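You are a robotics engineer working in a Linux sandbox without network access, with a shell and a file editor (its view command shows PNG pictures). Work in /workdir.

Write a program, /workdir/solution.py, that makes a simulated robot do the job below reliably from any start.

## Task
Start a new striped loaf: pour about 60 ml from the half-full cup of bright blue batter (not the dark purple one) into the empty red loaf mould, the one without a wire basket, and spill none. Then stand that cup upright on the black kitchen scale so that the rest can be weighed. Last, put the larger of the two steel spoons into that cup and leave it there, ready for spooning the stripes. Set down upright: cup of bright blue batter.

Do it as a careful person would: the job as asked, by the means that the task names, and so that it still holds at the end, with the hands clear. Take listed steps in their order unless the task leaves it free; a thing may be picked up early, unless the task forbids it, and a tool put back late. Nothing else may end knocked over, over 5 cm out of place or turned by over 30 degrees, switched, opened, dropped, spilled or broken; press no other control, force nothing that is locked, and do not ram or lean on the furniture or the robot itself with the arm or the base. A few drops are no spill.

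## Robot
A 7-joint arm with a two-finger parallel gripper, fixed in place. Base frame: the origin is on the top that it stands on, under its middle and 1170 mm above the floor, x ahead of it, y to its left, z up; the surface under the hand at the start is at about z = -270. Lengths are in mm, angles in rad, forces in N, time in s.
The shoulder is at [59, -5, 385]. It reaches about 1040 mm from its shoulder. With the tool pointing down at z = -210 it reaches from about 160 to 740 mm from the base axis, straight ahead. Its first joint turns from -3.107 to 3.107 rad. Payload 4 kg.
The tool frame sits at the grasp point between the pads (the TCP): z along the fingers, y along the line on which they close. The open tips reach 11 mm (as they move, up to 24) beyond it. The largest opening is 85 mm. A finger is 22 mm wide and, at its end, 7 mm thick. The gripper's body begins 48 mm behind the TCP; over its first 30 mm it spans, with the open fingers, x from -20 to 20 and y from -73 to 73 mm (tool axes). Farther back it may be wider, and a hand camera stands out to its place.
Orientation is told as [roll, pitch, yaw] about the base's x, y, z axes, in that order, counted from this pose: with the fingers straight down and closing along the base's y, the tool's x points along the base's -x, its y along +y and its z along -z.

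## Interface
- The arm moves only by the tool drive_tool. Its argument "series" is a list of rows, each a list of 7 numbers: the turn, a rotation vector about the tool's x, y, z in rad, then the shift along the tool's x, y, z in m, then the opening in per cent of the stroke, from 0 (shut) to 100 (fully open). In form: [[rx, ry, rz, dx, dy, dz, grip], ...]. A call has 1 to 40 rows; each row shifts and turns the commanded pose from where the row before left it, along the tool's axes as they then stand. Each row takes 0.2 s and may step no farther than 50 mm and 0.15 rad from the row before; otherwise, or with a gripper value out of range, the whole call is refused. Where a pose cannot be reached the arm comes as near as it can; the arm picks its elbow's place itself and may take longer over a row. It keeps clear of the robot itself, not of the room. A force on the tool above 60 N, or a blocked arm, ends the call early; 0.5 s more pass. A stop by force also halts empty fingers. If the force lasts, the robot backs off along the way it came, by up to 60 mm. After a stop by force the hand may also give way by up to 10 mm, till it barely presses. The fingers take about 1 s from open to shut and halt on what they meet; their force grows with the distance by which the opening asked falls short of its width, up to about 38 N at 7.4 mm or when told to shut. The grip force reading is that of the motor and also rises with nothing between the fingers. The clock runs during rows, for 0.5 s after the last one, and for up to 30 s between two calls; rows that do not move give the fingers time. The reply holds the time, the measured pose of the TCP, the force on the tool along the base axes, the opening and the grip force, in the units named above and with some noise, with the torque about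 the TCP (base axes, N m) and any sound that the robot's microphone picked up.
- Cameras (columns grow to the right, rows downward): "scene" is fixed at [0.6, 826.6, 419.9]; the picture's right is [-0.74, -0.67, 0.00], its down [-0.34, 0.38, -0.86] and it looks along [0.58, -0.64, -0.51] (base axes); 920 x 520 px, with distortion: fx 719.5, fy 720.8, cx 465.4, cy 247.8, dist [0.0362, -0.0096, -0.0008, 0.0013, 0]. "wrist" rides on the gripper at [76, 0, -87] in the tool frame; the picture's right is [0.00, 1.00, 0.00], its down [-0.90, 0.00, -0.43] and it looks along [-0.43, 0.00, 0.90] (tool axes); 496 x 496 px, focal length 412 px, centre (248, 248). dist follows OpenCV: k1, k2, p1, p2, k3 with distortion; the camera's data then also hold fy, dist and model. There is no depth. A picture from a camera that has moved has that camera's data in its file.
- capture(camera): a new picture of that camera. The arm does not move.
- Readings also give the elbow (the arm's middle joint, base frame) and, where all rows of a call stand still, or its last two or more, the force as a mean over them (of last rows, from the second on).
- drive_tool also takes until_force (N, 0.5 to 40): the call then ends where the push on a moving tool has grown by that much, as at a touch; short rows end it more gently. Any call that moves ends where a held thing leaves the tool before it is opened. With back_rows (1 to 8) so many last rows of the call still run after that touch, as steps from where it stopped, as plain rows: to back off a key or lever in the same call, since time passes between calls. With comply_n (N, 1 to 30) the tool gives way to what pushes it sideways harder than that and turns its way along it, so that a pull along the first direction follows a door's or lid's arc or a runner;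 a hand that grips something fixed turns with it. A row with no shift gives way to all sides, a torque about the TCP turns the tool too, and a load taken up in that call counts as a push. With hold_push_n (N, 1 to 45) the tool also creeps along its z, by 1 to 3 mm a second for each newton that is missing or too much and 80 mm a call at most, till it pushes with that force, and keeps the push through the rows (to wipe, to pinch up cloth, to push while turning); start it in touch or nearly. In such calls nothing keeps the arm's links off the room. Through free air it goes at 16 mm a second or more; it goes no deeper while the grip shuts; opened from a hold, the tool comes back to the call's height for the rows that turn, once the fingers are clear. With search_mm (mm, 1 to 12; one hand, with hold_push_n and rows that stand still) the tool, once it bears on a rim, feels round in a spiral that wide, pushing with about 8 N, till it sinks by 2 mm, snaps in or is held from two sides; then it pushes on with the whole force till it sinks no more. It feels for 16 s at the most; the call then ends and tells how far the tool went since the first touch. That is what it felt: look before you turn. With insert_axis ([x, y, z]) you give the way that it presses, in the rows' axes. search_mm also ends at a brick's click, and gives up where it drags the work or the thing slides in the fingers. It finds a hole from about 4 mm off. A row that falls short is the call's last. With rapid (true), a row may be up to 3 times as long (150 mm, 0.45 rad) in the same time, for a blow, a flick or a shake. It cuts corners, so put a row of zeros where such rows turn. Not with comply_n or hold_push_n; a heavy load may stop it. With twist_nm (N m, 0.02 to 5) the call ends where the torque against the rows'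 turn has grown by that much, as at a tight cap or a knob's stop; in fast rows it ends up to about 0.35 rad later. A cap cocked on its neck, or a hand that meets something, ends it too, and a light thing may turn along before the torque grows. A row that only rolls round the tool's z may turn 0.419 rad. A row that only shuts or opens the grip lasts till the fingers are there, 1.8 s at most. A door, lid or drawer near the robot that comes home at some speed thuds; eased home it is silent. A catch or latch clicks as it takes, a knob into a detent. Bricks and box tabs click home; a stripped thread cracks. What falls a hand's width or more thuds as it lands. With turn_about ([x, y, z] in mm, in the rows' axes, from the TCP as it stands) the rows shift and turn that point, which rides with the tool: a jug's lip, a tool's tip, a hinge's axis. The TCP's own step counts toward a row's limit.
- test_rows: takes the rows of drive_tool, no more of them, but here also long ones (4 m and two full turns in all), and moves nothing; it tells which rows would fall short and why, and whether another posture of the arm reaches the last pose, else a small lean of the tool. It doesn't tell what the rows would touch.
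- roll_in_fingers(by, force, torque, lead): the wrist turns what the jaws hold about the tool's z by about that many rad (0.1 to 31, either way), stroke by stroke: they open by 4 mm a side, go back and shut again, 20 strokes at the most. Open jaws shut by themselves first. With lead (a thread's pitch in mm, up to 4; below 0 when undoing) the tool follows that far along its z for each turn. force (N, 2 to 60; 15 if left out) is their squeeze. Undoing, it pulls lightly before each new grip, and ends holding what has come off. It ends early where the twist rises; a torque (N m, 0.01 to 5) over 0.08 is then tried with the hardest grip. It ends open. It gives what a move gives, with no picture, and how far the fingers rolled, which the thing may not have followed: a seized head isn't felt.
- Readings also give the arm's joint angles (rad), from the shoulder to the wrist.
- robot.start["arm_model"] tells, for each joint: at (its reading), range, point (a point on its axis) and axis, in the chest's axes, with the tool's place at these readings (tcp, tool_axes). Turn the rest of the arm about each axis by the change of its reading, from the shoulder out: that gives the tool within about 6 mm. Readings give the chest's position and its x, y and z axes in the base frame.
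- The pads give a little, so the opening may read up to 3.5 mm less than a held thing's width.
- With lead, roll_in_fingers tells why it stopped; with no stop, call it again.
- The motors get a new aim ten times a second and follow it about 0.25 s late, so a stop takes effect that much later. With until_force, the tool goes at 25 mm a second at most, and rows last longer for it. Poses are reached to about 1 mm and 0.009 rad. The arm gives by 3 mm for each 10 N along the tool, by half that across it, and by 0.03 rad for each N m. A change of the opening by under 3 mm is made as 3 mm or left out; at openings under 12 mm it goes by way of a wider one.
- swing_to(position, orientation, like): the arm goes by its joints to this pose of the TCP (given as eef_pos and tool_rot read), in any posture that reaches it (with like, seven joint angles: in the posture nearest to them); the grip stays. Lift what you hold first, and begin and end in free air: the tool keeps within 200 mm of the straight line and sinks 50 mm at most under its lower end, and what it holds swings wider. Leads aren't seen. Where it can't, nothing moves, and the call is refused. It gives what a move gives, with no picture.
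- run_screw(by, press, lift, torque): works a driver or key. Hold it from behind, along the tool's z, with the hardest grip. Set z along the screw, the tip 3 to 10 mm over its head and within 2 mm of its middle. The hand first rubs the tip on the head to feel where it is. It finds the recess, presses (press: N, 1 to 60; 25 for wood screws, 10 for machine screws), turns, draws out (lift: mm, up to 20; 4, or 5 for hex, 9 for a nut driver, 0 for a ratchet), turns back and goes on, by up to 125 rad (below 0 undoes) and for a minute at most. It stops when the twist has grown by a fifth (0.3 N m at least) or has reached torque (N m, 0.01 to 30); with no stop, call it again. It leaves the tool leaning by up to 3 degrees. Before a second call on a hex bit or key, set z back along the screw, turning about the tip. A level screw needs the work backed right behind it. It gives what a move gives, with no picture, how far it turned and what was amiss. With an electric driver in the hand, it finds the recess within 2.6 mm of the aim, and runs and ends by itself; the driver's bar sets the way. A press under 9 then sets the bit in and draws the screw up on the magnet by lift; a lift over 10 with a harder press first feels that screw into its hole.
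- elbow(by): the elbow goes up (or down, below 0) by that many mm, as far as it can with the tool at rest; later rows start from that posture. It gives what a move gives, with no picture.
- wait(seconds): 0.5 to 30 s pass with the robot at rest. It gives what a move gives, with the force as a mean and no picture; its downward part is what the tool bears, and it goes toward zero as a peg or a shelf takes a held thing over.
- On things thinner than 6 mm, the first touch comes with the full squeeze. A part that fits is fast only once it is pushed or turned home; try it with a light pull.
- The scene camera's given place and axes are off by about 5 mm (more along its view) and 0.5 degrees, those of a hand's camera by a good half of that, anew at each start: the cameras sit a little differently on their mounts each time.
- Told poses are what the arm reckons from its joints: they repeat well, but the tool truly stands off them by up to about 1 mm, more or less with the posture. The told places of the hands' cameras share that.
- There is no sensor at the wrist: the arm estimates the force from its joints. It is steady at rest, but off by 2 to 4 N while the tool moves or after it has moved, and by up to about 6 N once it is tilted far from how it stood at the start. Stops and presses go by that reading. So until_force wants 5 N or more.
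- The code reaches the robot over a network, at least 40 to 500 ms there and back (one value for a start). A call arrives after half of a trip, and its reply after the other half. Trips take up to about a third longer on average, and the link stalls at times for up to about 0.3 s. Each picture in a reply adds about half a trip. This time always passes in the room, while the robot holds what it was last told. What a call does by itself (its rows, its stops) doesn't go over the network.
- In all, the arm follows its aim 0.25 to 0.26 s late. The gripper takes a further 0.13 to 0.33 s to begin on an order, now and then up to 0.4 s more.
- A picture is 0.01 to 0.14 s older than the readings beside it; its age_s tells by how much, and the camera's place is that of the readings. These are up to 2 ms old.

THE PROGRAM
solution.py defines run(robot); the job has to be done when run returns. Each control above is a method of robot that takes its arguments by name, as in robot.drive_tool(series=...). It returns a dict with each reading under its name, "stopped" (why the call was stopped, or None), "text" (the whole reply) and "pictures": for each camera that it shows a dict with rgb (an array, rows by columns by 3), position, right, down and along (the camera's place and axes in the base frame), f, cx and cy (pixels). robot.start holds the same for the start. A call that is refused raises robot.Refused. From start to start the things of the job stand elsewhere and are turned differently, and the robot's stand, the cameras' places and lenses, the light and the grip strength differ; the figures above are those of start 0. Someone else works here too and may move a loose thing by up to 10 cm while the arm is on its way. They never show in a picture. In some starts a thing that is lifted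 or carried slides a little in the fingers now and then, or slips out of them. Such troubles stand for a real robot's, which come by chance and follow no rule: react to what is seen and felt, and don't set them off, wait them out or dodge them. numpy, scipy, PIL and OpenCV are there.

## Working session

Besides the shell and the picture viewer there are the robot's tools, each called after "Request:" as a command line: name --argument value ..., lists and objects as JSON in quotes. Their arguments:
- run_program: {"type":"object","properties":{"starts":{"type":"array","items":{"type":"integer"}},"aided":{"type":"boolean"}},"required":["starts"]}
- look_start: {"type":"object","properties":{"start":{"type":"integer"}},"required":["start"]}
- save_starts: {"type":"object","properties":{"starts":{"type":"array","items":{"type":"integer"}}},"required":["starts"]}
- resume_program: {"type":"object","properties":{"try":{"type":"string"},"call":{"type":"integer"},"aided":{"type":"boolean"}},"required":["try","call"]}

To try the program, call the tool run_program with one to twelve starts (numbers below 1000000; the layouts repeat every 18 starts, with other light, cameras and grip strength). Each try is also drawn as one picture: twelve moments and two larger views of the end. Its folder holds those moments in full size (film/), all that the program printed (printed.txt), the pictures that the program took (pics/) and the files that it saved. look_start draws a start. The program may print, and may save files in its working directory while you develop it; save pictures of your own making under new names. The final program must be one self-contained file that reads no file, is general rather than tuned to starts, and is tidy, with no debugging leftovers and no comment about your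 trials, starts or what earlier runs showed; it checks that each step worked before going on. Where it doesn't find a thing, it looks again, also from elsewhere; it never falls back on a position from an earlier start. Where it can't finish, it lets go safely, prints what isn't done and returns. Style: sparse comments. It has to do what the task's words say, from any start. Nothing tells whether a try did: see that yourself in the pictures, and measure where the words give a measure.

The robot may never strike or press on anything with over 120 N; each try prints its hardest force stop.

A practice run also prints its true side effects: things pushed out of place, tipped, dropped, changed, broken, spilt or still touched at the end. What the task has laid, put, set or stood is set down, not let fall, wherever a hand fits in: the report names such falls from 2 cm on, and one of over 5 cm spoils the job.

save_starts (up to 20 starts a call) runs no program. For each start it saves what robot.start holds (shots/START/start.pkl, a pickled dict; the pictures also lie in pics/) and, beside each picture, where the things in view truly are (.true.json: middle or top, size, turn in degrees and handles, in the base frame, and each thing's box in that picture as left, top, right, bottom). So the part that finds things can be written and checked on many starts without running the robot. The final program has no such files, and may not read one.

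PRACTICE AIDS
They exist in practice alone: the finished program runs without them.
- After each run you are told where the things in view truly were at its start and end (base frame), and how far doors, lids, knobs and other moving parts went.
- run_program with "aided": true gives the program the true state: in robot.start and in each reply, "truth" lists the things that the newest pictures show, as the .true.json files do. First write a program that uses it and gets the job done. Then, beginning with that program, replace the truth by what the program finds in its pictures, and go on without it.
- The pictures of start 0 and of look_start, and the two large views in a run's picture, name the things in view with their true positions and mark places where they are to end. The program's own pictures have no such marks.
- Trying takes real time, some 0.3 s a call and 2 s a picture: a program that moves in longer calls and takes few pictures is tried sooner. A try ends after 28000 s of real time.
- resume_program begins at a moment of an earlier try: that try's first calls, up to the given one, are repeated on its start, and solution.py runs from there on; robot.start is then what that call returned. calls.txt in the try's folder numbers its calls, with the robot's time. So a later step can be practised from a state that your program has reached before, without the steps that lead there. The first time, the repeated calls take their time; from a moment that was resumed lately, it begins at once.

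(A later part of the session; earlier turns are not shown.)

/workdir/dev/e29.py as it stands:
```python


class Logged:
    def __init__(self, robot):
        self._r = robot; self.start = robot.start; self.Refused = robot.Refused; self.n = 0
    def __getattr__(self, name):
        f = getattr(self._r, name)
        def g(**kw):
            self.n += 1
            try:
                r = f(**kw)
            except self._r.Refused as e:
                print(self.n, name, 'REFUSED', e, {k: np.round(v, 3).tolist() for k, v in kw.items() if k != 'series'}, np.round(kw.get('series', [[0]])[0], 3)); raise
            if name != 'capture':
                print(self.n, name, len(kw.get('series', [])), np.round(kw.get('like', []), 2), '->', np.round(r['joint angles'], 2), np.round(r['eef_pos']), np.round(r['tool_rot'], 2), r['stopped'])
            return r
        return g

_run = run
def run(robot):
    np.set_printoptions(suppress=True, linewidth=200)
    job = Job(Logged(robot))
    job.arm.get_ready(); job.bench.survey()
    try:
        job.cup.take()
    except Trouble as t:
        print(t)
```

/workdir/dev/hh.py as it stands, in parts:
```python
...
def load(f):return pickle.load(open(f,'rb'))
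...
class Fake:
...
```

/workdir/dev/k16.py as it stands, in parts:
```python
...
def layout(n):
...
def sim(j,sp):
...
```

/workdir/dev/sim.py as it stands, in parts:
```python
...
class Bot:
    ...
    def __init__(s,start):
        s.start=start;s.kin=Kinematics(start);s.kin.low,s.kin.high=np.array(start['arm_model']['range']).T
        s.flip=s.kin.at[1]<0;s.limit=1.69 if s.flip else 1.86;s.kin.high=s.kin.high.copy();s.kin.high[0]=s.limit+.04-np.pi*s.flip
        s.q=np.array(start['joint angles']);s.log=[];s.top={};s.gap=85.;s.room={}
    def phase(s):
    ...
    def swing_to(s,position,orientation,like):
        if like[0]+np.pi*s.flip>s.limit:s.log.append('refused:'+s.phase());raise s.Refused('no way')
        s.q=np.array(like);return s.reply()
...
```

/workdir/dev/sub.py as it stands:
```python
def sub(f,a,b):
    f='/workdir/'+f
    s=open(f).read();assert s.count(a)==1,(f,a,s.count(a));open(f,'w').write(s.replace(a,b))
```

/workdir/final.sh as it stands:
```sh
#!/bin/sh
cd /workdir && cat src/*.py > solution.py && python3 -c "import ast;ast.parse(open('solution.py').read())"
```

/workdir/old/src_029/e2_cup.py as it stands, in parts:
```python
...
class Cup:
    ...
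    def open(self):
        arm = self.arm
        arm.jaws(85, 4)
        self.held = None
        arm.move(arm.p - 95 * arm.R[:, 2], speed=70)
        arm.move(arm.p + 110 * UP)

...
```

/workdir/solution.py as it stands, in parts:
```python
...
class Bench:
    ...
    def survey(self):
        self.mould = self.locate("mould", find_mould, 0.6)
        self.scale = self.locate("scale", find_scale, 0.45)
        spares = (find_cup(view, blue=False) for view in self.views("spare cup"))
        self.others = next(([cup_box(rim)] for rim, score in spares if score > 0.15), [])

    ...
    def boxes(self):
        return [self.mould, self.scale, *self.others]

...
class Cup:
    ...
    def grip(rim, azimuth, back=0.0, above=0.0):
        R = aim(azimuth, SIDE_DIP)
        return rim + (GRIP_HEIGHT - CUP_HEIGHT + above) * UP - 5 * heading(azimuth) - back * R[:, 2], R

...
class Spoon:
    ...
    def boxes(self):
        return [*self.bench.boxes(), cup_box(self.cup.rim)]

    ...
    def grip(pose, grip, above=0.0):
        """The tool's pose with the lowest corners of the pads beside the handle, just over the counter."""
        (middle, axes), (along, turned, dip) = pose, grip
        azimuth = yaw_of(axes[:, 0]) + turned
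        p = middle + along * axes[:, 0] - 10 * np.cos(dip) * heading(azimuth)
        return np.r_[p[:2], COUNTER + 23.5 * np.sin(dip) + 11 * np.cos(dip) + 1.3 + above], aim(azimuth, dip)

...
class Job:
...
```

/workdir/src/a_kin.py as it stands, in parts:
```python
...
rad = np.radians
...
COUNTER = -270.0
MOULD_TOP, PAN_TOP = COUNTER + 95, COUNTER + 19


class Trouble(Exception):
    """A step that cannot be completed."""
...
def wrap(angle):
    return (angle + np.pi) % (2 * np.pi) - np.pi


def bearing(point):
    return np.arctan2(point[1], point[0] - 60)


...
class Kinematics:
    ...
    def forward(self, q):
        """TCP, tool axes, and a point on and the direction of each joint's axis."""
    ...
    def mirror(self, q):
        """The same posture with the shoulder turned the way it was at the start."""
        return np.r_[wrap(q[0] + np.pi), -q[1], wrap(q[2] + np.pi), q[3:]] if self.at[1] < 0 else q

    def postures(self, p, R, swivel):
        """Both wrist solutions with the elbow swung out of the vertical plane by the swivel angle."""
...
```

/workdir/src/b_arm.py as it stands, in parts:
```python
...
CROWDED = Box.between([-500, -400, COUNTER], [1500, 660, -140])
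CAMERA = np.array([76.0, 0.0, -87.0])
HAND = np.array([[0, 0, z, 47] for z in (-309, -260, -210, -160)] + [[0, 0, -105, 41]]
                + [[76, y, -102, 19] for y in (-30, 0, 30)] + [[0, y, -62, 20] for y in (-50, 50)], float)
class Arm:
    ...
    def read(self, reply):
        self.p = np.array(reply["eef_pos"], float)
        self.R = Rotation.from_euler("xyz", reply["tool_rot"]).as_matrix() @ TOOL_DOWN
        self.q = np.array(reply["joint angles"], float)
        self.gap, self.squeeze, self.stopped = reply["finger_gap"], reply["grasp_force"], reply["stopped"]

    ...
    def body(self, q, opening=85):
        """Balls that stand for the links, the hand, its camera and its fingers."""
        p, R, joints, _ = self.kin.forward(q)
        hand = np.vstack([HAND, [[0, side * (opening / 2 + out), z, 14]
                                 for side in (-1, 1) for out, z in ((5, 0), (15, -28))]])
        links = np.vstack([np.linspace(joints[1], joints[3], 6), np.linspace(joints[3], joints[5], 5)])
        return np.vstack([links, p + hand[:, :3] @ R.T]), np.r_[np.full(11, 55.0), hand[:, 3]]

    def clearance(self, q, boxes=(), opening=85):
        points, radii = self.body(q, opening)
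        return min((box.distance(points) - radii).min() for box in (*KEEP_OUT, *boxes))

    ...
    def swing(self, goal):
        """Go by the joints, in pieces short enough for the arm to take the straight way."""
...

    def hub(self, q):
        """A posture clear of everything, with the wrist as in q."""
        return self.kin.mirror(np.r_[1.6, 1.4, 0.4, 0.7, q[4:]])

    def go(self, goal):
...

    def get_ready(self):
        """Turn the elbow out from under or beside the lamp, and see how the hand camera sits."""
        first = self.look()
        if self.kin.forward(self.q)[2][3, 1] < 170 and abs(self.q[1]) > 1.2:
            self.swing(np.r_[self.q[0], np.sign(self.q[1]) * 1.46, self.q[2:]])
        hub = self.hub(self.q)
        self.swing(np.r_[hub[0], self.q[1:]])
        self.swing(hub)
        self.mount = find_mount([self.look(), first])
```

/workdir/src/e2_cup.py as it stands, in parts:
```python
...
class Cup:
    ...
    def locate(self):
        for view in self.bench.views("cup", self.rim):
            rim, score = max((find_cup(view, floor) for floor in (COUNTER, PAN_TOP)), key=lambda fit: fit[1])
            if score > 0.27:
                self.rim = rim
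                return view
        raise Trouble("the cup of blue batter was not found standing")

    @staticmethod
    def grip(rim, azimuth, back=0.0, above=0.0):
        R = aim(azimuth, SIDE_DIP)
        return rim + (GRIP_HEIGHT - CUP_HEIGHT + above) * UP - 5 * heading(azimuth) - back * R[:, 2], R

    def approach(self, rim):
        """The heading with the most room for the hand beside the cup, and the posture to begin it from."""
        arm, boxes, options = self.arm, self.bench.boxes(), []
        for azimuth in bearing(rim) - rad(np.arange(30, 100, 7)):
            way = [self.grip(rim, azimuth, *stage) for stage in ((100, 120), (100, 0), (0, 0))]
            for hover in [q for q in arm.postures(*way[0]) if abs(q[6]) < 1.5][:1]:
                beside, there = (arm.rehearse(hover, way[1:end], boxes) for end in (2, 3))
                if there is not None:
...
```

Request:
save_starts --starts '[900020,900021,900022,900023,900024,900025,900026,900027,900028,900029,900030,900031,900032,900033,900034,900035,900036,900037,900038,900039]'

```text
shots/900020: start.pkl, pics/000_scene.true.json, pics/000_wrist.true.json
shots/900021: start.pkl, pics/000_scene.true.json, pics/000_wrist.true.json
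shots/900022: start.pkl, pics/000_scene.true.json, pics/000_wrist.true.json
shots/900023: start.pkl, pics/000_scene.true.json, pics/000_wrist.true.json
shots/900024: start.pkl, pics/000_scene.true.json, pics/000_wrist.true.json
shots/900025: start.pkl, pics/000_scene.true.json, pics/000_wrist.true.json
shots/900026: start.pkl, pics/000_scene.true.json, pics/000_wrist.true.json
shots/900027: start.pkl, pics/000_scene.true.json, pics/000_wrist.true.json
shots/900028: start.pkl, pics/000_scene.true.json, pics/000_wrist.true.json
shots/900029: start.pkl, pics/000_scene.true.json, pics/000_wrist.true.json
shots/900030: start.pkl, pics/000_scene.true.json, pics/000_wrist.true.json
shots/900031: start.pkl, pics/000_scene.true.json, pics/000_wrist.true.json
shots/900032: start.pkl, pics/000_scene.true.json, pics/000_wrist.true.json
shots/900033: start.pkl, pics/000_scene.true.json, pics/000_wrist.true.json
shots/900034: start.pkl, pics/000_scene.true.json, pics/000_wrist.true.json
shots/900035: start.pkl, pics/000_scene.true.json, pics/000_wrist.true.json
shots/900036: start.pkl, pics/000_scene.true.json, pics/000_wrist.true.json
shots/900037: start.pkl, pics/000_scene.true.json, pics/000_wrist.true.json
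shots/900038: start.pkl, pics/000_scene.true.json, pics/000_wrist.true.json
shots/900039: start.pkl, pics/000_scene.true.json, pics/000_wrist.true.json
```

Request:
save_starts --starts '[900040,900041,900042,900043,900044,900045,900046,900047,900048,900049,900050,900051,900052,900053,900054,900055,900056,900057,900058,900059]'

```text
shots/900040: start.pkl, pics/000_scene.true.json, pics/000_wrist.true.json
shots/900041: start.pkl, pics/000_scene.true.json, pics/000_wrist.true.json
shots/900042: start.pkl, pics/000_scene.true.json, pics/000_wrist.true.json
shots/900043: start.pkl, pics/000_scene.true.json, pics/000_wrist.true.json
shots/900044: start.pkl, pics/000_scene.true.json, pics/000_wrist.true.json
shots/900045: start.pkl, pics/000_scene.true.json, pics/000_wrist.true.json
shots/900046: start.pkl, pics/000_scene.true.json, pics/000_wrist.true.json
shots/900047: start.pkl, pics/000_scene.true.json, pics/000_wrist.true.json
shots/900048: start.pkl, pics/000_scene.true.json, pics/000_wrist.true.json
shots/900049: start.pkl, pics/000_scene.true.json, pics/000_wrist.true.json
shots/900050: start.pkl, pics/000_scene.true.json, pics/000_wrist.true.json
shots/900051: start.pkl, pics/000_scene.true.json, pics/000_wrist.true.json
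shots/900052: start.pkl, pics/000_scene.true.json, pics/000_wrist.true.json
shots/900053: start.pkl, pics/000_scene.true.json, pics/000_wrist.true.json
shots/900054: start.pkl, pics/000_scene.true.json, pics/000_wrist.true.json
shots/900055: start.pkl, pics/000_scene.true.json, pics/000_wrist.true.json
shots/900056: start.pkl, pics/000_scene.true.json, pics/000_wrist.true.json
shots/900057: start.pkl, pics/000_scene.true.json, pics/000_wrist.true.json
shots/900058: start.pkl, pics/000_scene.true.json, pics/000_wrist.true.json
shots/900059: start.pkl, pics/000_scene.true.json, pics/000_wrist.true.json
```

Request:
save_starts --starts '[900060,900061,900062,900063,900064,900065,900066,900067,900068,900069,900070,900071,900072,900073,900074,900075,900076,900077,900078,900079]'

```text
shots/900060: start.pkl, pics/000_scene.true.json, pics/000_wrist.true.json
shots/900061: start.pkl, pics/000_scene.true.json, pics/000_wrist.true.json
shots/900062: start.pkl, pics/000_scene.true.json, pics/000_wrist.true.json
shots/900063: start.pkl, pics/000_scene.true.json, pics/000_wrist.true.json
shots/900064: start.pkl, pics/000_scene.true.json, pics/000_wrist.true.json
shots/900065: start.pkl, pics/000_scene.true.json, pics/000_wrist.true.json
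shots/900066: start.pkl, pics/000_scene.true.json, pics/000_wrist.true.json
shots/900067: start.pkl, pics/000_scene.true.json, pics/000_wrist.true.json
shots/900068: start.pkl, pics/000_scene.true.json, pics/000_wrist.true.json
shots/900069: start.pkl, pics/000_scene.true.json, pics/000_wrist.true.json
shots/900070: start.pkl, pics/000_scene.true.json, pics/000_wrist.true.json
shots/900071: start.pkl, pics/000_scene.true.json, pics/000_wrist.true.json
shots/900072: start.pkl, pics/000_scene.true.json, pics/000_wrist.true.json
shots/900073: start.pkl, pics/000_scene.true.json, pics/000_wrist.true.json
shots/900074: start.pkl, pics/000_scene.true.json, pics/000_wrist.true.json
shots/900075: start.pkl, pics/000_scene.true.json, pics/000_wrist.true.json
shots/900076: start.pkl, pics/000_scene.true.json, pics/000_wrist.true.json
shots/900077: start.pkl, pics/000_scene.true.json, pics/000_wrist.true.json
shots/900078: start.pkl, pics/000_scene.true.json, pics/000_wrist.true.json
shots/900079: start.pkl, pics/000_scene.true.json, pics/000_wrist.true.json
```

```bash
cd /workdir; cat > dev/k33.py <<'EOF'
exec(open('/workdir/dev/hh.py').read())
Q=[]
for f in sorted(glob.glob('shots/*/start.pkl')):
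    d=load(f);q=np.array(d['joint angles']);Q.append(q)
    if q[1]<0 or abs(q[2])>1.3:print(f,q,d['eef_pos'],d['elbow'])
Q=np.array(Q);N=Q[Q[:,1]>0];print(len(Q),N.min(0),N.max(0),(N[:,5]<0).sum())
EOF
python3 dev/k33.py
```

```text
shots/13/start.pkl [-2.19 -0.96 -1.95  2.26 -1.25  0.93 -2.06] [369.8, 71.7, 120.1] [251.3, 290.0, 623.0]
shots/160/start.pkl [-2.02 -0.98 -1.92  2.25 -1.26  0.96 -2.22] [356.6, 122.2, 120.1] [201.0, 323.0, 614.8]
shots/17/start.pkl [-1.99 -0.96 -1.95  2.25 -1.24  0.93 -2.28] [350.8, 135.7, 120.1] [188.1, 323.2, 622.1]
shots/4/start.pkl [-2.3  -1.14 -1.79  1.67 -1.15  1.33 -2.41] [535.2, 95.8, 166.3] [305.9, 296.0, 556.0]
shots/900031/start.pkl [-2.09 -0.97 -1.93  2.26 -1.25  0.95 -2.15] [362.5, 101.6, 120.2] [222.1, 311.2, 617.9]
shots/900038/start.pkl [-2.3  -1.14 -1.79  1.67 -1.15  1.33 -2.41] [535.1, 96.4, 166.5] [305.9, 296.0, 556.1]
shots/900042/start.pkl [-2.2  -0.95 -1.95  2.26 -1.25  0.93 -2.05] [369.6, 71.5, 120.3] [252.1, 289.0, 622.9]
shots/900047/start.pkl [-1.98 -0.96 -1.95  2.25 -1.24  0.93 -2.28] [350.4, 137.1, 120.3] [186.0, 323.9, 621.9]
101 [-0.16  0.64 -0.93  0.62 -2.44 -1.36 -2.97] [1.49 1.34 1.2  2.33 2.51 1.48 2.79] 16
```

```bash
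cd /workdir && cat src/*.py | md5sum && md5sum solution.py old/solution_048.py && cat dev/sub.py && grep -n "mirror\|self.high\|\.high" src/*.py
```

```text
7b7edf416cffb6fb8d3cf74bfc9cbbb0  -
91a3435959179f2b6799ec0d516ea443  solution.py
7b7edf416cffb6fb8d3cf74bfc9cbbb0  old/solution_048.py
def sub(f,a,b):
    f='/workdir/'+f
    s=open(f).read();assert s.count(a)==1,(f,a,s.count(a));open(f,'w').write(s.replace(a,b))
src/a_kin.py:75:        self.low, self.high = np.array(model["range"]).T
src/a_kin.py:97:        low, high = self.low + 0.04, self.high - 0.04
src/a_kin.py:110:    def mirror(self, q):
src/a_kin.py:127:        q = self.mirror(q)
src/a_kin.py:139:        return np.minimum(q - self.low, self.high - q).min()
src/b_arm.py:143:        return self.kin.mirror(np.r_[1.6, 1.4, 0.4, 0.7, q[4:]])
```

```bash
cd /workdir && cp -r src old/src_048 && python3 - <<'EOF'
exec(open('dev/sub.py').read())
sub('src/a_kin.py','''MOULD_TOP, PAN_TOP = COUNTER + 95, COUNTER + 19
''','''MOULD_TOP, PAN_TOP = COUNTER + 95, COUNTER + 19
# The first joint turns no farther to the left before the upper arm comes too near the robot's own body.
FIRST_JOINT_STOP = 1.82
''')
sub('src/a_kin.py','''        low, high = self.low + 0.04, self.high - 0.04
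''','''        low, high = self.low + 0.04, np.r_[FIRST_JOINT_STOP, self.high[1:] - 0.04]
        q = np.clip(q, low, high)
''')
sub('src/a_kin.py','''    def mirror(self, q):
        """The same posture with the shoulder turned the way it was at the start."""
        return np.r_[wrap(q[0] + np.pi), -q[1], wrap(q[2] + np.pi), q[3:]] if self.at[1] < 0 else q

''','')
sub('src/a_kin.py','''        q = self.mirror(q)
''','')
sub('src/b_arm.py','''    def hub(self, q):
        """A posture clear of everything, with the wrist as in q."""
        return self.kin.mirror(np.r_[1.6, 1.4, 0.4, 0.7, q[4:]])
''','''    @staticmethod
    def hub(q):
        """A posture clear of everything, with the wrist as in q."""
        return np.r_[HUB, q[4:]]
''')
sub('src/b_arm.py','''CAMERA = np.array([76.0, 0.0, -87.0])
''','''HUB = np.array([1.6, 1.4, 0.4, 0.7])
CAMERA = np.array([76.0, 0.0, -87.0])
''')
sub('src/b_arm.py','''    def get_ready(self):
''','''    def turn_round(self):
        """Make a shoulder that bends backwards bend forwards, by turning it with the upper arm upright."""
        self.swing(np.r_[HUB[0] - np.pi, self.q[1:]])
        for back, lean, bend in ((np.pi, -1.1, 1.4), (np.pi, 0, 2.0), (0, 0, 2.0)):
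            self.swing(np.r_[HUB[0] - back, lean, 0.2 - back, bend, 0, 0.9, self.q[6]])
        if abs(self.q[0] - HUB[0]) > 0.6:
            raise Trouble("the shoulder could not be turned round")

    def get_ready(self):
''')
sub('src/b_arm.py','''        hub = self.hub(self.q)
        self.swing(np.r_[hub[0], self.q[1:]])
        self.swing(hub)
''','''        if self.q[1] < 0:
            self.turn_round()
        else:
            self.swing(np.r_[HUB[0], self.q[1:]])
        self.swing(self.hub(self.q))
''')
sub('dev/sim.py',"s.flip=s.kin.at[1]<0;s.limit=1.69 if s.flip else 1.86;s.kin.high=s.kin.high.copy();s.kin.high[0]=s.limit+.04-np.pi*s.flip","s.flip=0;s.limit=1.85")
EOF
cat > dev/k34.py <<'EOF'
exec(open('/workdir/dev/hh.py').read())
for s in (4,13,17,160):
    r=Fake(0);r.start=load(f'shots/{s}/start.pkl');a=Arm(r);q=a.q
    way=[q,np.r_[HUB[0]-np.pi,q[1:]]]+[np.r_[HUB[0]-b,l,.2-b,e,0,.9,q[6]] for b,l,e in ((np.pi,-1.1,1.4),(np.pi,0,2.),(0,0,2.))];way.append(a.hub(way[-1]))
    for x,y in zip(way,way[1:]):
        print(s,round(min(a.clearance(k,[CROWDED]) for k in np.linspace(x,y,20))),a.kin.forward(y)[0].round(),end=' | ')
    print()
EOF
python3 dev/k34.py; OMP_NUM_THREADS=1 OPENBLAS_NUM_THREADS=1 timeout 500 python3 dev/sim.py 0 18 2>&1 | cut -c1-200
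```

```text
4 -36 [339. 396. 166.] | 4 87 [129. 482.  32.] | 4 74 [ 97. 356. 374.] | 4 51 [120. 357. 374.] | 4 51 [238. 729.  26.] | 
13 -55 [263. 245. 120.] | 13 24 [129. 482.  32.] | 13 74 [ 96. 356. 374.] | 13 51 [120. 357. 374.] | 13 52 [238. 729.  26.] | 
17 -34 [264. 248. 120.] | 17 24 [129. 482.  32.] | 17 74 [ 97. 356. 374.] | 17 51 [120. 357. 374.] | 17 51 [238. 729.  26.] | 
160 -37 [266. 245. 120.] | 160 25 [129. 482.  32.] | 160 74 [ 97. 356. 374.] | 160 51 [120. 357. 374.] | 160 51 [238. 729.  26.] | 
  0   c[441. 386.] ok moves 3 {'peer': 1.81} [] 2s
  0 M c[441. 386.] ok moves 3 {'peer': 1.81} [] 2s
  1   c[450. 420.] ok moves 2 {'peer': 1.81} [] 3s
  1 M c[450. 420.] ok moves 2 {'peer': 1.81} [] 3s
  2   c[500. 370.] ok moves 1 {'peer': 1.81} [] 1s
  2 M c[500. 370.] ok moves 1 {'peer': 1.81} [] 1s
  3   c[500. 370.] ok moves 2 {'peer': 1.81} [] 2s
  3 M c[500. 370.] ok moves 2 {'peer': 1.81} [] 1s
  4   c[481. 382.] ok moves 2 {'peer': 1.81} [] 1s
  4 M c[481. 382.] ok moves 2 {'peer': 1.81} [] 1s
  5   c[427. 384.] ok moves 3 {'peer': 1.81} [] 2s
  5 M c[427. 384.] ok moves 3 {'peer': 1.81} [] 2s
  6   c[469. 373.] ok moves 2 {'peer': 1.81} [] 2s
  6 M c[469. 373.] ok moves 2 {'peer': 1.81} [] 2s
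  7   c[371. 372.] ok moves 2 {'peer': 1.81, 'take': 1.79} [] 1s
  7 M c[371. 372.] ok moves 2 {'peer': 1.81, 'take': 1.79} [] 1s
  8   c[456. 434.] ok moves 2 {'peer': 1.81} ['short:take'] 1s
  8 M c[456. 434.] ok moves 2 {'peer': 1.81} ['short:take'] 1s
  9   c[500. 435.] ok moves 1 {'peer': 1.81} [] 1s
  9 M c[500. 435.] ok moves 1 {'peer': 1.81} [] 1s
 10   c[500. 370.] ok moves 1 {'peer': 1.81} [] 1s
 10 M c[500. 370.] ok moves 1 {'peer': 1.81} [] 1s
 11   c[332. 374.] ok moves 1 {'peer': 1.81, 'take': 1.81, 'bring_to_mould': 1.7} [] 1s
 11 M c[332. 374.] ok moves 1 {'peer': 1.81, 'take': 1.81, 'bring_to_mould': 1.7} [] 1s
 12   c[387. 384.] ok moves 1 {'peer': 1.81, 'take': 1.71} [] 1s
 12 M c[387. 384.] ok moves 1 {'peer': 1.81, 'take': 1.71} [] 1s
 13   c[452. 382.] ok moves 2 {'peer': 1.81} [] 2s
 13 M c[452. 382.] ok moves 2 {'peer': 1.81} [] 2s
 14   c[396. 384.] ok moves 1 {'peer': 1.81, 'take': 1.72} [] 1s
 14 M c[396. 384.] ok moves 1 {'peer': 1.81, 'take': 1.72} [] 1s
 15   c[500. 370.] ok moves 2 {'peer': 1.81} [] 1s
 15 M c[500. 370.] ok moves 2 {'peer': 1.81} [] 1s
 16   c[325. 376.] ok moves 2 {'peer': 1.81, 'take': 1.82, 'bring_to_mould': 1.72} [] 2s
 16 M c[325. 376.] ok moves 2 {'peer': 1.81, 'take': 1.82, 'bring_to_mould': 1.72} [] 2s
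 17   c[450. 370.] ok moves 1 {'peer': 1.81} [] 1s
 17 M c[450. 370.] ok moves 1 {'peer': 1.81} [] 1s
```

```bash
cd /workdir && sed -i '/^_run = run/,$d' dev/e29.py && cp dev/e29.py dev/e31.py && cat >> dev/e31.py <<'EOF'
def run(robot):
    np.set_printoptions(suppress=True, linewidth=200)
    job = Job(Logged(robot))
    job.arm.get_ready(); print(job.arm.mount.round(1)); job.bench.survey()
    print([b.middle.round() for b in job.bench.boxes()])
EOF
cat src/*.py dev/e31.py > solution.py
```

```text
(no output)
```

Request:
run_program --starts '[160,4]'

```text
start 160: the program crashed; ended at 15 s after 8 calls; force stops 0; side effects: none; picture: runs/056_start160/film.png
truly, at the start (base frame, mm): cup of blue batter middle [325.0, 376.0, -220.0], turned -165.0 degrees; empty loaf mould middle [684.0, 347.0, -222.0], turned 14.0 degrees; kitchen scale pan top [370.0, 182.0, -251.0], turned 180.0 degrees; spoon middle [663.0, 512.0, -261.0], turned -161.0 degrees; lid middle [340.0, 20.0, -161.0], turned 170.0 degrees; alcohol spray trigger middle [404.0, -150.0, -90.0], turned to -0.0 degrees (shut 0.0, open 20.0); bottle of patchouli oil middle [340.0, 20.0, -213.0], turned 170.0 degrees; kitchen scale middle [370.0, 200.0, -260.0], turned 180.0 degrees; alcohol spray middle [378.0, -135.0, -158.0], turned 150.0 degrees; teaspoon middle [435.0, 79.0, -263.0], turned -99.0 degrees; kitchen roll middle [230.0, -150.0, -155.0], turned 180.0 degrees; kitchen scale tare button middle [315.0, 286.0, -251.0], slid to -0.0 (shut 0.0, open 2.0); microwave plug middle [305.0, -241.0, -100.0], turned 180.0 degrees; swirl stick middle [225.0, 220.0, -267.0], turned -89.0 degrees; empty mixing cup middle [125.0, 280.0, -220.0], turned 180.0 degrees
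truly, at the end (base frame, mm): cup of blue batter middle [325.0, 376.0, -220.0], turned -165.0 degrees; empty loaf mould middle [684.0, 347.0, -222.0], turned 14.0 degrees; kitchen scale pan top [370.0, 182.0, -251.0], turned 180.0 degrees; spoon middle [663.0, 512.0, -261.0], turned -161.0 degrees
truly, parts that move: alcohol spray trigger turns from 0 (shut) to 20 (open) degrees: -0 at the start, -0 to -0 on the way, -0 at the end; kitchen scale tare button slides from 0 (shut) to 2 (open) mm: -0 at the start, -0 to -0 on the way, -0 at the end; microwave door turns from 0 (shut) to 100 (open) degrees: 0 at the start, 0 to 0 on the way, 0 at the end
3 swing_to 0 [-1.54 -0.98 -1.92  2.25 -1.26  0.96 -2.22] -> [-1.54 -0.96 -1.94  2.26 -1.25  0.93 -2.22] [266. 246. 120.] [ 0.   -0.    0.48] None
4 swing_to 0 [-1.54 -1.03 -2.44  1.83 -0.63  0.92 -2.22] -> [-1.53 -1.04 -2.42  1.83 -0.65  0.93 -2.2 ] [200. 314.  63.] [0.05 0.36 1.5 ] None
5 swing_to 0 [-1.54 -1.1  -2.94  1.4   0.    0.9  -2.22] -> [-1.49 -1.11 -2.84  1.4  -0.12  0.91 -2.14] [129. 482.  31.] [0.09 0.29 2.42] None
6 swing_to REFUSED it found no way there; nothing moved {'position': [113.497, 457.449, 238.441], 'orientation': [-0.046, 0.073, 2.38], 'like': [-1.515, -0.557, -2.891, 1.698, -0.058, 0.905, -2.136]} [0]
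7 drive_tool 11 [] -> [-1.51 -0.56 -2.88  1.7  -0.07  0.91 -2.13] [113. 458. 240.] [-0.05  0.07  2.38] None
8 swing_to 0 [-1.54  0.   -2.94  2.    0.    0.9  -2.14] -> [-2.06 -0.23 -2.89  2.17 -1.45  1.2  -2.92] [ 66. 474. 441.] [1.1  0.49 0.42] the arm was blocked (forearm on something outside); the commanded pose is now the measured one
Traceback (most recent call last):
  File "solution.py", line 1278, in run
    job.arm.get_ready(); print(job.arm.mount.round(1)); job.bench.survey()
    ~~~~~~~~~~~~~~~~~^^
  File "solution.py", line 319, in get_ready
    self.turn_round()
    ~~~~~~~~~~~~~~~^^
  File "solution.py", line 309, in turn_round
    self.swing(np.r_[HUB[0] - back, lean, 0.2 - back, bend, 0, 0.9, self.q[6]])
    ~~~~~~~~~~^^^^^^^^^^^^^^^^^^^^^^^^^^^^^^^^^^^^^^^^^^^^^^^^^^^^^^^^^^^^^^^^^
  File "solution.py", line 277, in swing
    raise Setback(f"the arm was stopped: {self.stopped}")
<run_path>.Setback: the arm was stopped: the arm was blocked (forearm on something outside); the commanded pose is now the measured one

start 4: the program crashed; ended at 16 s after 8 calls; force stops 0; side effects: none; picture: runs/056_start4/film.png
truly, at the start (base frame, mm): cup of blue batter middle [481.0, 382.0, -220.0], turned -28.0 degrees; empty loaf mould middle [723.0, 317.0, -222.0], turned 8.0 degrees; kitchen scale pan top [420.0, 182.0, -251.0], turned 180.0 degrees; spoon middle [589.0, 546.0, -261.0], turned -13.0 degrees; lid middle [390.0, 20.0, -161.0], turned 170.0 degrees; alcohol spray trigger middle [454.0, -150.0, -90.0], turned to -0.0 degrees (shut 0.0, open 20.0); bottle of patchouli oil middle [390.0, 20.0, -213.0], turned 170.0 degrees; alcohol spray middle [428.0, -135.0, -158.0], turned 150.0 degrees; teaspoon middle [485.0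, 79.0, -263.0], turned -99.0 degrees; rainbow soap loaf middle [750.0, 134.0, -218.0]; wire basket middle [752.0, 135.0, -213.0], turned -169.0 degrees; loaf mould middle [750.0, 135.0, -217.0], turned -169.0 degrees; cup of yellow batter middle [570.0, -125.0, -220.0], turned -175.0 degrees
truly, at the end (base frame, mm): cup of blue batter middle [481.0, 382.0, -220.0], turned -28.0 degrees; empty loaf mould middle [723.0, 317.0, -222.0], turned 8.0 degrees; kitchen scale pan top [420.0, 182.0, -251.0], turned 180.0 degrees; spoon middle [589.0, 546.0, -261.0], turned -13.0 degrees
truly, parts that move: alcohol spray trigger turns from 0 (shut) to 20 (open) degrees: -0 at the start, -0 to -0 on the way, -0 at the end; kitchen scale tare button slides from 0 (shut) to 2 (open) mm: -0 at the start, -0 to -0 on the way, -0 at the end; microwave door turns from 0 (shut) to 100 (open) degrees: 0 at the start, 0 to 0 on the way, 0 at the end
3 swing_to 0 [-1.54 -1.14 -1.79  1.67 -1.15  1.33 -2.41] -> [-1.54 -1.14 -1.78  1.67 -1.16  1.34 -2.41] [339. 397. 166.] [ 0.   -0.    0.76] None
4 swing_to 0 [-1.54 -1.12 -2.36  1.54 -0.58  1.12 -2.41] -> [-1.5  -1.15 -2.29  1.53 -0.64  1.16 -2.36] [241. 381.  76.] [-0.05  0.38  1.4 ] None
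5 swing_to 0 [-1.54 -1.1  -2.94  1.4   0.    0.9  -2.41] -> [-1.49 -1.11 -2.84  1.4  -0.11  0.91 -2.33] [128. 483.  32.] [0.03 0.3  2.23] None
6 swing_to REFUSED it found no way there; nothing moved {'position': [113.35, 457.248, 239.204], 'orientation': [-0.061, 0.064, 2.195], 'like': [-1.514, -0.555, -2.892, 1.699, -0.054, 0.905, -2.325]} [0]
7 drive_tool 11 [] -> [-1.51 -0.56 -2.88  1.7  -0.07  0.9  -2.31] [114. 456. 239.] [-0.06  0.06  2.2 ] None
8 swing_to 0 [-1.54  0.   -2.94  2.    0.    0.9  -2.33] -> [-1.7  -0.4  -2.25  2.13 -0.48  1.58 -1.23] [ 67. 189. 330.] [ 0.74 -0.27  2.07] the arm was blocked (forearm on something outside); the commanded pose is now the measured one
Traceback (most recent call last):
  File "solution.py", line 1278, in run
    job.arm.get_ready(); print(job.arm.mount.round(1)); job.bench.survey()
    ~~~~~~~~~~~~~~~~~^^
  File "solution.py", line 319, in get_ready
    self.turn_round()
    ~~~~~~~~~~~~~~~^^
  File "solution.py", line 309, in turn_round
    self.swing(np.r_[HUB[0] - back, lean, 0.2 - back, bend, 0, 0.9, self.q[6]])
    ~~~~~~~~~~^^^^^^^^^^^^^^^^^^^^^^^^^^^^^^^^^^^^^^^^^^^^^^^^^^^^^^^^^^^^^^^^^
  File "solution.py", line 277, in swing
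    raise Setback(f"the arm was stopped: {self.stopped}")
<run_path>.Setback: the arm was stopped: the arm was blocked (forearm on something outside); the commanded pose is now the measured one
```

```bash
cd /workdir && for d in $(ls -d runs/*_start160 | tail -1) $(ls -d runs/*_start4 | tail -1); do echo $d; cut -c1-190 $d/printed.txt | head -14; done
```

```text
runs/056_start160
3 swing_to 0 [-1.54 -0.98 -1.92  2.25 -1.26  0.96 -2.22] -> [-1.54 -0.96 -1.94  2.26 -1.25  0.93 -2.22] [266. 246. 120.] [ 0.   -0.    0.48] None
4 swing_to 0 [-1.54 -1.03 -2.44  1.83 -0.63  0.92 -2.22] -> [-1.53 -1.04 -2.42  1.83 -0.65  0.93 -2.2 ] [200. 314.  63.] [0.05 0.36 1.5 ] None
5 swing_to 0 [-1.54 -1.1  -2.94  1.4   0.    0.9  -2.22] -> [-1.49 -1.11 -2.84  1.4  -0.12  0.91 -2.14] [129. 482.  31.] [0.09 0.29 2.42] None
6 swing_to REFUSED it found no way there; nothing moved {'position': [113.497, 457.449, 238.441], 'orientation': [-0.046, 0.073, 2.38], 'like': [-1.515, -0.557, -2.891, 1.698, -0.058, 0.905,
7 drive_tool 11 [] -> [-1.51 -0.56 -2.88  1.7  -0.07  0.91 -2.13] [113. 458. 240.] [-0.05  0.07  2.38] None
8 swing_to 0 [-1.54  0.   -2.94  2.    0.    0.9  -2.14] -> [-2.06 -0.23 -2.89  2.17 -1.45  1.2  -2.92] [ 66. 474. 441.] [1.1  0.49 0.42] the arm was blocked (forearm on something outside); 
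Traceback (most recent call last):
  File "solution.py", line 1278, in run
    job.arm.get_ready(); print(job.arm.mount.round(1)); job.bench.survey()
    ~~~~~~~~~~~~~~~~~^^
runs/056_start4
3 swing_to 0 [-1.54 -1.14 -1.79  1.67 -1.15  1.33 -2.41] -> [-1.54 -1.14 -1.78  1.67 -1.16  1.34 -2.41] [339. 397. 166.] [ 0.   -0.    0.76] None
4 swing_to 0 [-1.54 -1.12 -2.36  1.54 -0.58  1.12 -2.41] -> [-1.5  -1.15 -2.29  1.53 -0.64  1.16 -2.36] [241. 381.  76.] [-0.05  0.38  1.4 ] None
5 swing_to 0 [-1.54 -1.1  -2.94  1.4   0.    0.9  -2.41] -> [-1.49 -1.11 -2.84  1.4  -0.11  0.91 -2.33] [128. 483.  32.] [0.03 0.3  2.23] None
6 swing_to REFUSED it found no way there; nothing moved {'position': [113.35, 457.248, 239.204], 'orientation': [-0.061, 0.064, 2.195], 'like': [-1.514, -0.555, -2.892, 1.699, -0.054, 0.905,
7 drive_tool 11 [] -> [-1.51 -0.56 -2.88  1.7  -0.07  0.9  -2.31] [114. 456. 239.] [-0.06  0.06  2.2 ] None
8 swing_to 0 [-1.54  0.   -2.94  2.    0.    0.9  -2.33] -> [-1.7  -0.4  -2.25  2.13 -0.48  1.58 -1.23] [ 67. 189. 330.] [ 0.74 -0.27  2.07] the arm was blocked (forearm on something outside
Traceback (most recent call last):
  File "solution.py", line 1278, in run
    job.arm.get_ready(); print(job.arm.mount.round(1)); job.bench.survey()
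    ~~~~~~~~~~~~~~~~~^^
```

```bash
cd /workdir && cp old/src_048/*.py src/ && ./final.sh && md5sum solution.py && python3 - <<'EOF'
exec(open('dev/sub.py').read())
sub('dev/sim.py',"s.flip=0;s.limit=1.85","s.flip=s.kin.at[1]<0;s.limit=1.70 if s.flip else 1.85")
sub('dev/sim.py',"s.kin=Kinematics(start);s.kin.low,s.kin.high=np.array(start['arm_model']['range']).T","s.kin=RealKin(start)")
sub('dev/sim.py',"s.q=np.array(start['joint angles']);","s.kin.low=s.kin.low-.035;s.kin.high=s.kin.high+.035;s.kin.high[0]=s.limit+.04-np.pi*s.flip;s.q=np.array(start['joint angles']);")
sub('dev/sim.py',"W={}\n","W={}\n_ns={};exec(open('/workdir/old/src_048/a_kin.py').read(),_ns);RealKin=_ns['Kinematics']\n")
sub('dev/sim.py',"if like[0]+np.pi*s.flip>s.limit:","if like[0]+np.pi*s.flip+.45*max(abs(like[2])-2.85,0)>s.limit-.005:")
EOF
cat > dev/k35.py <<'EOF'
exec(open('/workdir/dev/k16.py').read().split("if __name__")[0])
for n in (16,11,7,14):
    j=layout(n);C,b=j.cup,j.bench;r=Fake(0);r.start=load('shots/160/start.pkl');a=Arm(r);rim=C.rim;print(n,rim,np.degrees(bearing(rim)).round())
    for d in np.arange(30,120,7):
        az=bearing(rim)-rad(d);out=f'{d:3d} az{np.degrees(az):4.0f}'
        for st in ((100,120),(100,0),(60,120),(60,0),(0,0),(0,134)):
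            p,R=C.grip(rim,az,*st);c=[q for sw in np.arange(-.1,.5,.02) for q in a.kin.postures(p,R,sw) if abs(q[6])<1.5 and q[2]<0]
            if not c:out+=' |      -       ';continue
            q=min(c,key=lambda q:q[0]);out+=f' | {q[0]+np.pi:.2f} {q[5]:5.2f} {a.clearance(q,b.boxes()):3.0f}'
        print(out)
EOF
python3 dev/k35.py
```

```text
7b7edf416cffb6fb8d3cf74bfc9cbbb0  solution.py
16 [ 325.  376. -171.] 55.0
 30 az  25 | 2.01 -1.13  -8 | 2.03 -1.09 -51 | 1.86 -1.22 -15 | 1.87 -1.16 -35 | 1.65 -1.22 -18 | 1.64 -1.30  -5
 37 az  18 | 2.00 -1.05  14 | 2.01 -1.03  -7 | 1.87 -1.11  14 | 1.87 -1.08 -11 | 1.67 -1.14 -15 | 1.67 -1.19  26
 44 az  11 | 1.98 -1.01  51 | 1.98 -1.01  -4 | 1.87 -1.04  51 | 1.87 -1.04  -6 | 1.69 -1.08  -9 | 1.69 -1.10  59
 51 az   4 | 1.94 -1.02  86 | 1.94 -1.04   3 | 1.84 -1.03  89 | 1.84 -1.05   7 | 1.68 -1.06   5 | 1.69 -1.05  94
 58 az  -3 | 1.90 -1.06 101 | 1.90 -1.10  10 | 1.81 -1.05 103 | 1.81 -1.08  27 | 1.67 -1.08  24 | 1.68 -1.05 116
 65 az -10 | 1.85 -1.13 117 | 1.84 -1.18  22 | 1.78 -1.10 115 | 1.77 -1.15  36 | 1.65 -1.12  28 | 1.66 -1.07 121
 72 az -17 | 1.81 -1.23 123 | 1.79 -1.30  38 | 1.74 -1.18 119 | 1.72 -1.25  45 | 1.61 -1.20  29 | 1.63 -1.13 128
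 79 az -24 | 1.75 -1.34 128 | 1.73 -1.44  55 | 1.69 -1.28 122 | 1.67 -1.38  57 | 1.58 -1.31  30 | 1.60 -1.20 131
 86 az -31 | 1.69 -1.48 135 | 1.66 -1.67  69 | 1.64 -1.40 127 | 1.61 -1.56  64 | 1.53 -1.44  32 | 1.56 -1.30 134
 93 az -38 | 1.63 -1.63 142 |      -        | 1.59 -1.53 132 |      -        |      -        | 1.52 -1.40 137
100 az -45 | 1.56 -1.84 151 |      -        | 1.53 -1.70 140 |      -        |      -        | 1.48 -1.53 137
107 az -52 |      -        |      -        |      -        |      -        |      -        | 1.43 -1.67 139
114 az -59 |      -        |      -        |      -        |      -        |      -        | 1.37 -1.85 142
11 [ 332.  374. -171.] 54.0
 30 az  24 | 1.99 -1.14  -6 | 2.00 -1.09 -47 | 1.83 -1.22 -14 | 1.85 -1.16 -32 | 1.63 -1.22 -14 | 1.62 -1.30  -3
 37 az  17 | 1.98 -1.05  16 | 1.99 -1.04  -7 | 1.84 -1.11  16 | 1.85 -1.09  -8 | 1.65 -1.14 -11 | 1.65 -1.19  28
 44 az  10 | 1.96 -1.01  54 | 1.95 -1.02  -3 | 1.84 -1.04  54 | 1.85 -1.04  -6 | 1.67 -1.08  -8 | 1.67 -1.10  61
 51 az   3 | 1.92 -1.02  86 | 1.92 -1.04   7 | 1.82 -1.03  90 | 1.82 -1.05   8 | 1.66 -1.06   6 | 1.68 -1.05  96
 58 az  -4 | 1.88 -1.06 102 | 1.88 -1.10  13 | 1.80 -1.05 103 | 1.79 -1.08  28 | 1.65 -1.08  25 | 1.66 -1.05 118
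 65 az -11 | 1.84 -1.14 117 | 1.83 -1.18  25 | 1.76 -1.10 117 | 1.75 -1.16  41 | 1.63 -1.13  27 | 1.64 -1.07 123
 72 az -18 | 1.79 -1.23 125 | 1.77 -1.30  41 | 1.72 -1.18 121 | 1.70 -1.25  49 | 1.60 -1.20  28 | 1.61 -1.13 129
 79 az -25 | 1.73 -1.35 130 | 1.71 -1.45  59 | 1.68 -1.28 125 | 1.65 -1.39  61 | 1.56 -1.31  30 | 1.58 -1.21 135
 86 az -32 | 1.68 -1.48 138 |      -        | 1.63 -1.40 130 | 1.59 -1.57  64 | 1.51 -1.45  31 | 1.55 -1.30 137
 93 az -39 | 1.61 -1.64 145 |      -        | 1.57 -1.54 136 |      -        |      -        | 1.50 -1.41 141
100 az -46 | 1.54 -1.86 154 |      -        | 1.51 -1.71 143 |      -        |      -        | 1.46 -1.53 141
107 az -53 |      -        |      -        |      -        |      -        |      -        | 1.41 -1.68 137
114 az -60 |      -        |      -        |      -        |      -        |      -        | 1.35 -1.87 134
7 [ 371.  372. -171.] 50.0
 30 az  20 | 1.85 -1.17   3 | 1.86 -1.12 -25 | 1.70 -1.23  -0 | 1.71 -1.18 -13 | 1.50 -1.23  -7 | 1.49 -1.31  12
 37 az  13 | 1.85 -1.08  35 | 1.85 -1.06   3 | 1.72 -1.13  35 | 1.72 -1.10  -4 | 1.54 -1.13  -4 | 1.54 -1.18  44
 44 az   6 | 1.84 -1.02  76 | 1.83 -1.04  11 | 1.73 -1.06  75 | 1.72 -1.06   5 | 1.55 -1.09   7 | 1.56 -1.10  78
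 51 az  -1 | 1.80 -1.04  96 | 1.80 -1.06  27 | 1.71 -1.04 107 | 1.70 -1.06  22 | 1.55 -1.07  23 | 1.56 -1.06 113
 58 az  -8 | 1.77 -1.08 115 | 1.76 -1.11  44 | 1.69 -1.06 119 | 1.68 -1.10  44 | 1.55 -1.09  26 | 1.56 -1.06 135
 65 az -15 | 1.73 -1.15 130 | 1.72 -1.20  55 | 1.66 -1.12 132 | 1.64 -1.17  53 | 1.52 -1.14  27 | 1.54 -1.09 145
 72 az -22 | 1.68 -1.25 142 | 1.67 -1.33  69 | 1.62 -1.21 140 | 1.60 -1.28  58 | 1.50 -1.23  28 | 1.52 -1.15 151
 79 az -29 | 1.63 -1.38 149 | 1.61 -1.50  79 | 1.58 -1.31 147 | 1.55 -1.43  64 | 1.46 -1.35  29 | 1.49 -1.23 157
 86 az -36 | 1.58 -1.52 157 |      -        | 1.53 -1.44 153 |      -        |      -        | 1.45 -1.34 157
 93 az -43 | 1.52 -1.70 168 |      -        | 1.48 -1.60 160 |      -        |      -        | 1.41 -1.46 152
100 az -50 |      -        |      -        | 1.42 -1.81 168 |      -        |      -        | 1.37 -1.60 148
107 az -57 |      -        |      -        |      -        |      -        |      -        | 1.31 -1.78 145
114 az -64 |      -        |      -        |      -        |      -        |      -        |      -       
14 [ 396.  384. -171.] 49.0
 30 az  19 | 1.73 -1.20  15 | 1.74 -1.16  -6 | 1.60 -1.25  16 | 1.61 -1.20  -8 | 1.42 -1.21 -11 | 1.42 -1.28  29
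 37 az  12 | 1.76 -1.09  52 | 1.76 -1.07   1 | 1.64 -1.13  53 | 1.64 -1.10  -4 | 1.47 -1.12  -5 | 1.47 -1.17  62
 44 az   5 | 1.75 -1.05  95 | 1.75 -1.05  16 | 1.65 -1.06  94 | 1.64 -1.07  11 | 1.48 -1.08  10 | 1.50 -1.09  97
 51 az  -2 | 1.73 -1.05 117 | 1.73 -1.07  26 | 1.64 -1.05 120 | 1.63 -1.07  31 | 1.49 -1.07  30 | 1.50 -1.06 126
 58 az  -9 | 1.70 -1.09 128 | 1.69 -1.13  37 | 1.62 -1.08 124 | 1.61 -1.11  54 | 1.48 -1.10  32 | 1.50 -1.07 135
 65 az -16 | 1.67 -1.17 131 | 1.65 -1.23  52 | 1.60 -1.14 129 | 1.58 -1.20  61 | 1.46 -1.16  33 | 1.48 -1.10 145
 72 az -23 | 1.63 -1.28 137 | 1.60 -1.37  69 | 1.56 -1.23 135 | 1.54 -1.32  64 | 1.44 -1.26  35 | 1.46 -1.17 146
 79 az -30 | 1.58 -1.41 145 | 1.54 -1.58  79 | 1.52 -1.35 140 | 1.49 -1.50  64 | 1.40 -1.41  37 | 1.43 -1.26 149
 86 az -37 | 1.52 -1.57 155 |      -        | 1.48 -1.49 146 |      -        |      -        | 1.40 -1.38 152
 93 az -44 |      -        |      -        | 1.42 -1.68 153 |      -        |      -        | 1.36 -1.52 154
100 az -51 |      -        |      -        |      -        |      -        |      -        | 1.31 -1.69 156
107 az -58 |      -        |      -        |      -        |      -        |      -        |      -       
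114 az -65 |      -        |      -        |      -        |      -        |      -        |      -       
```

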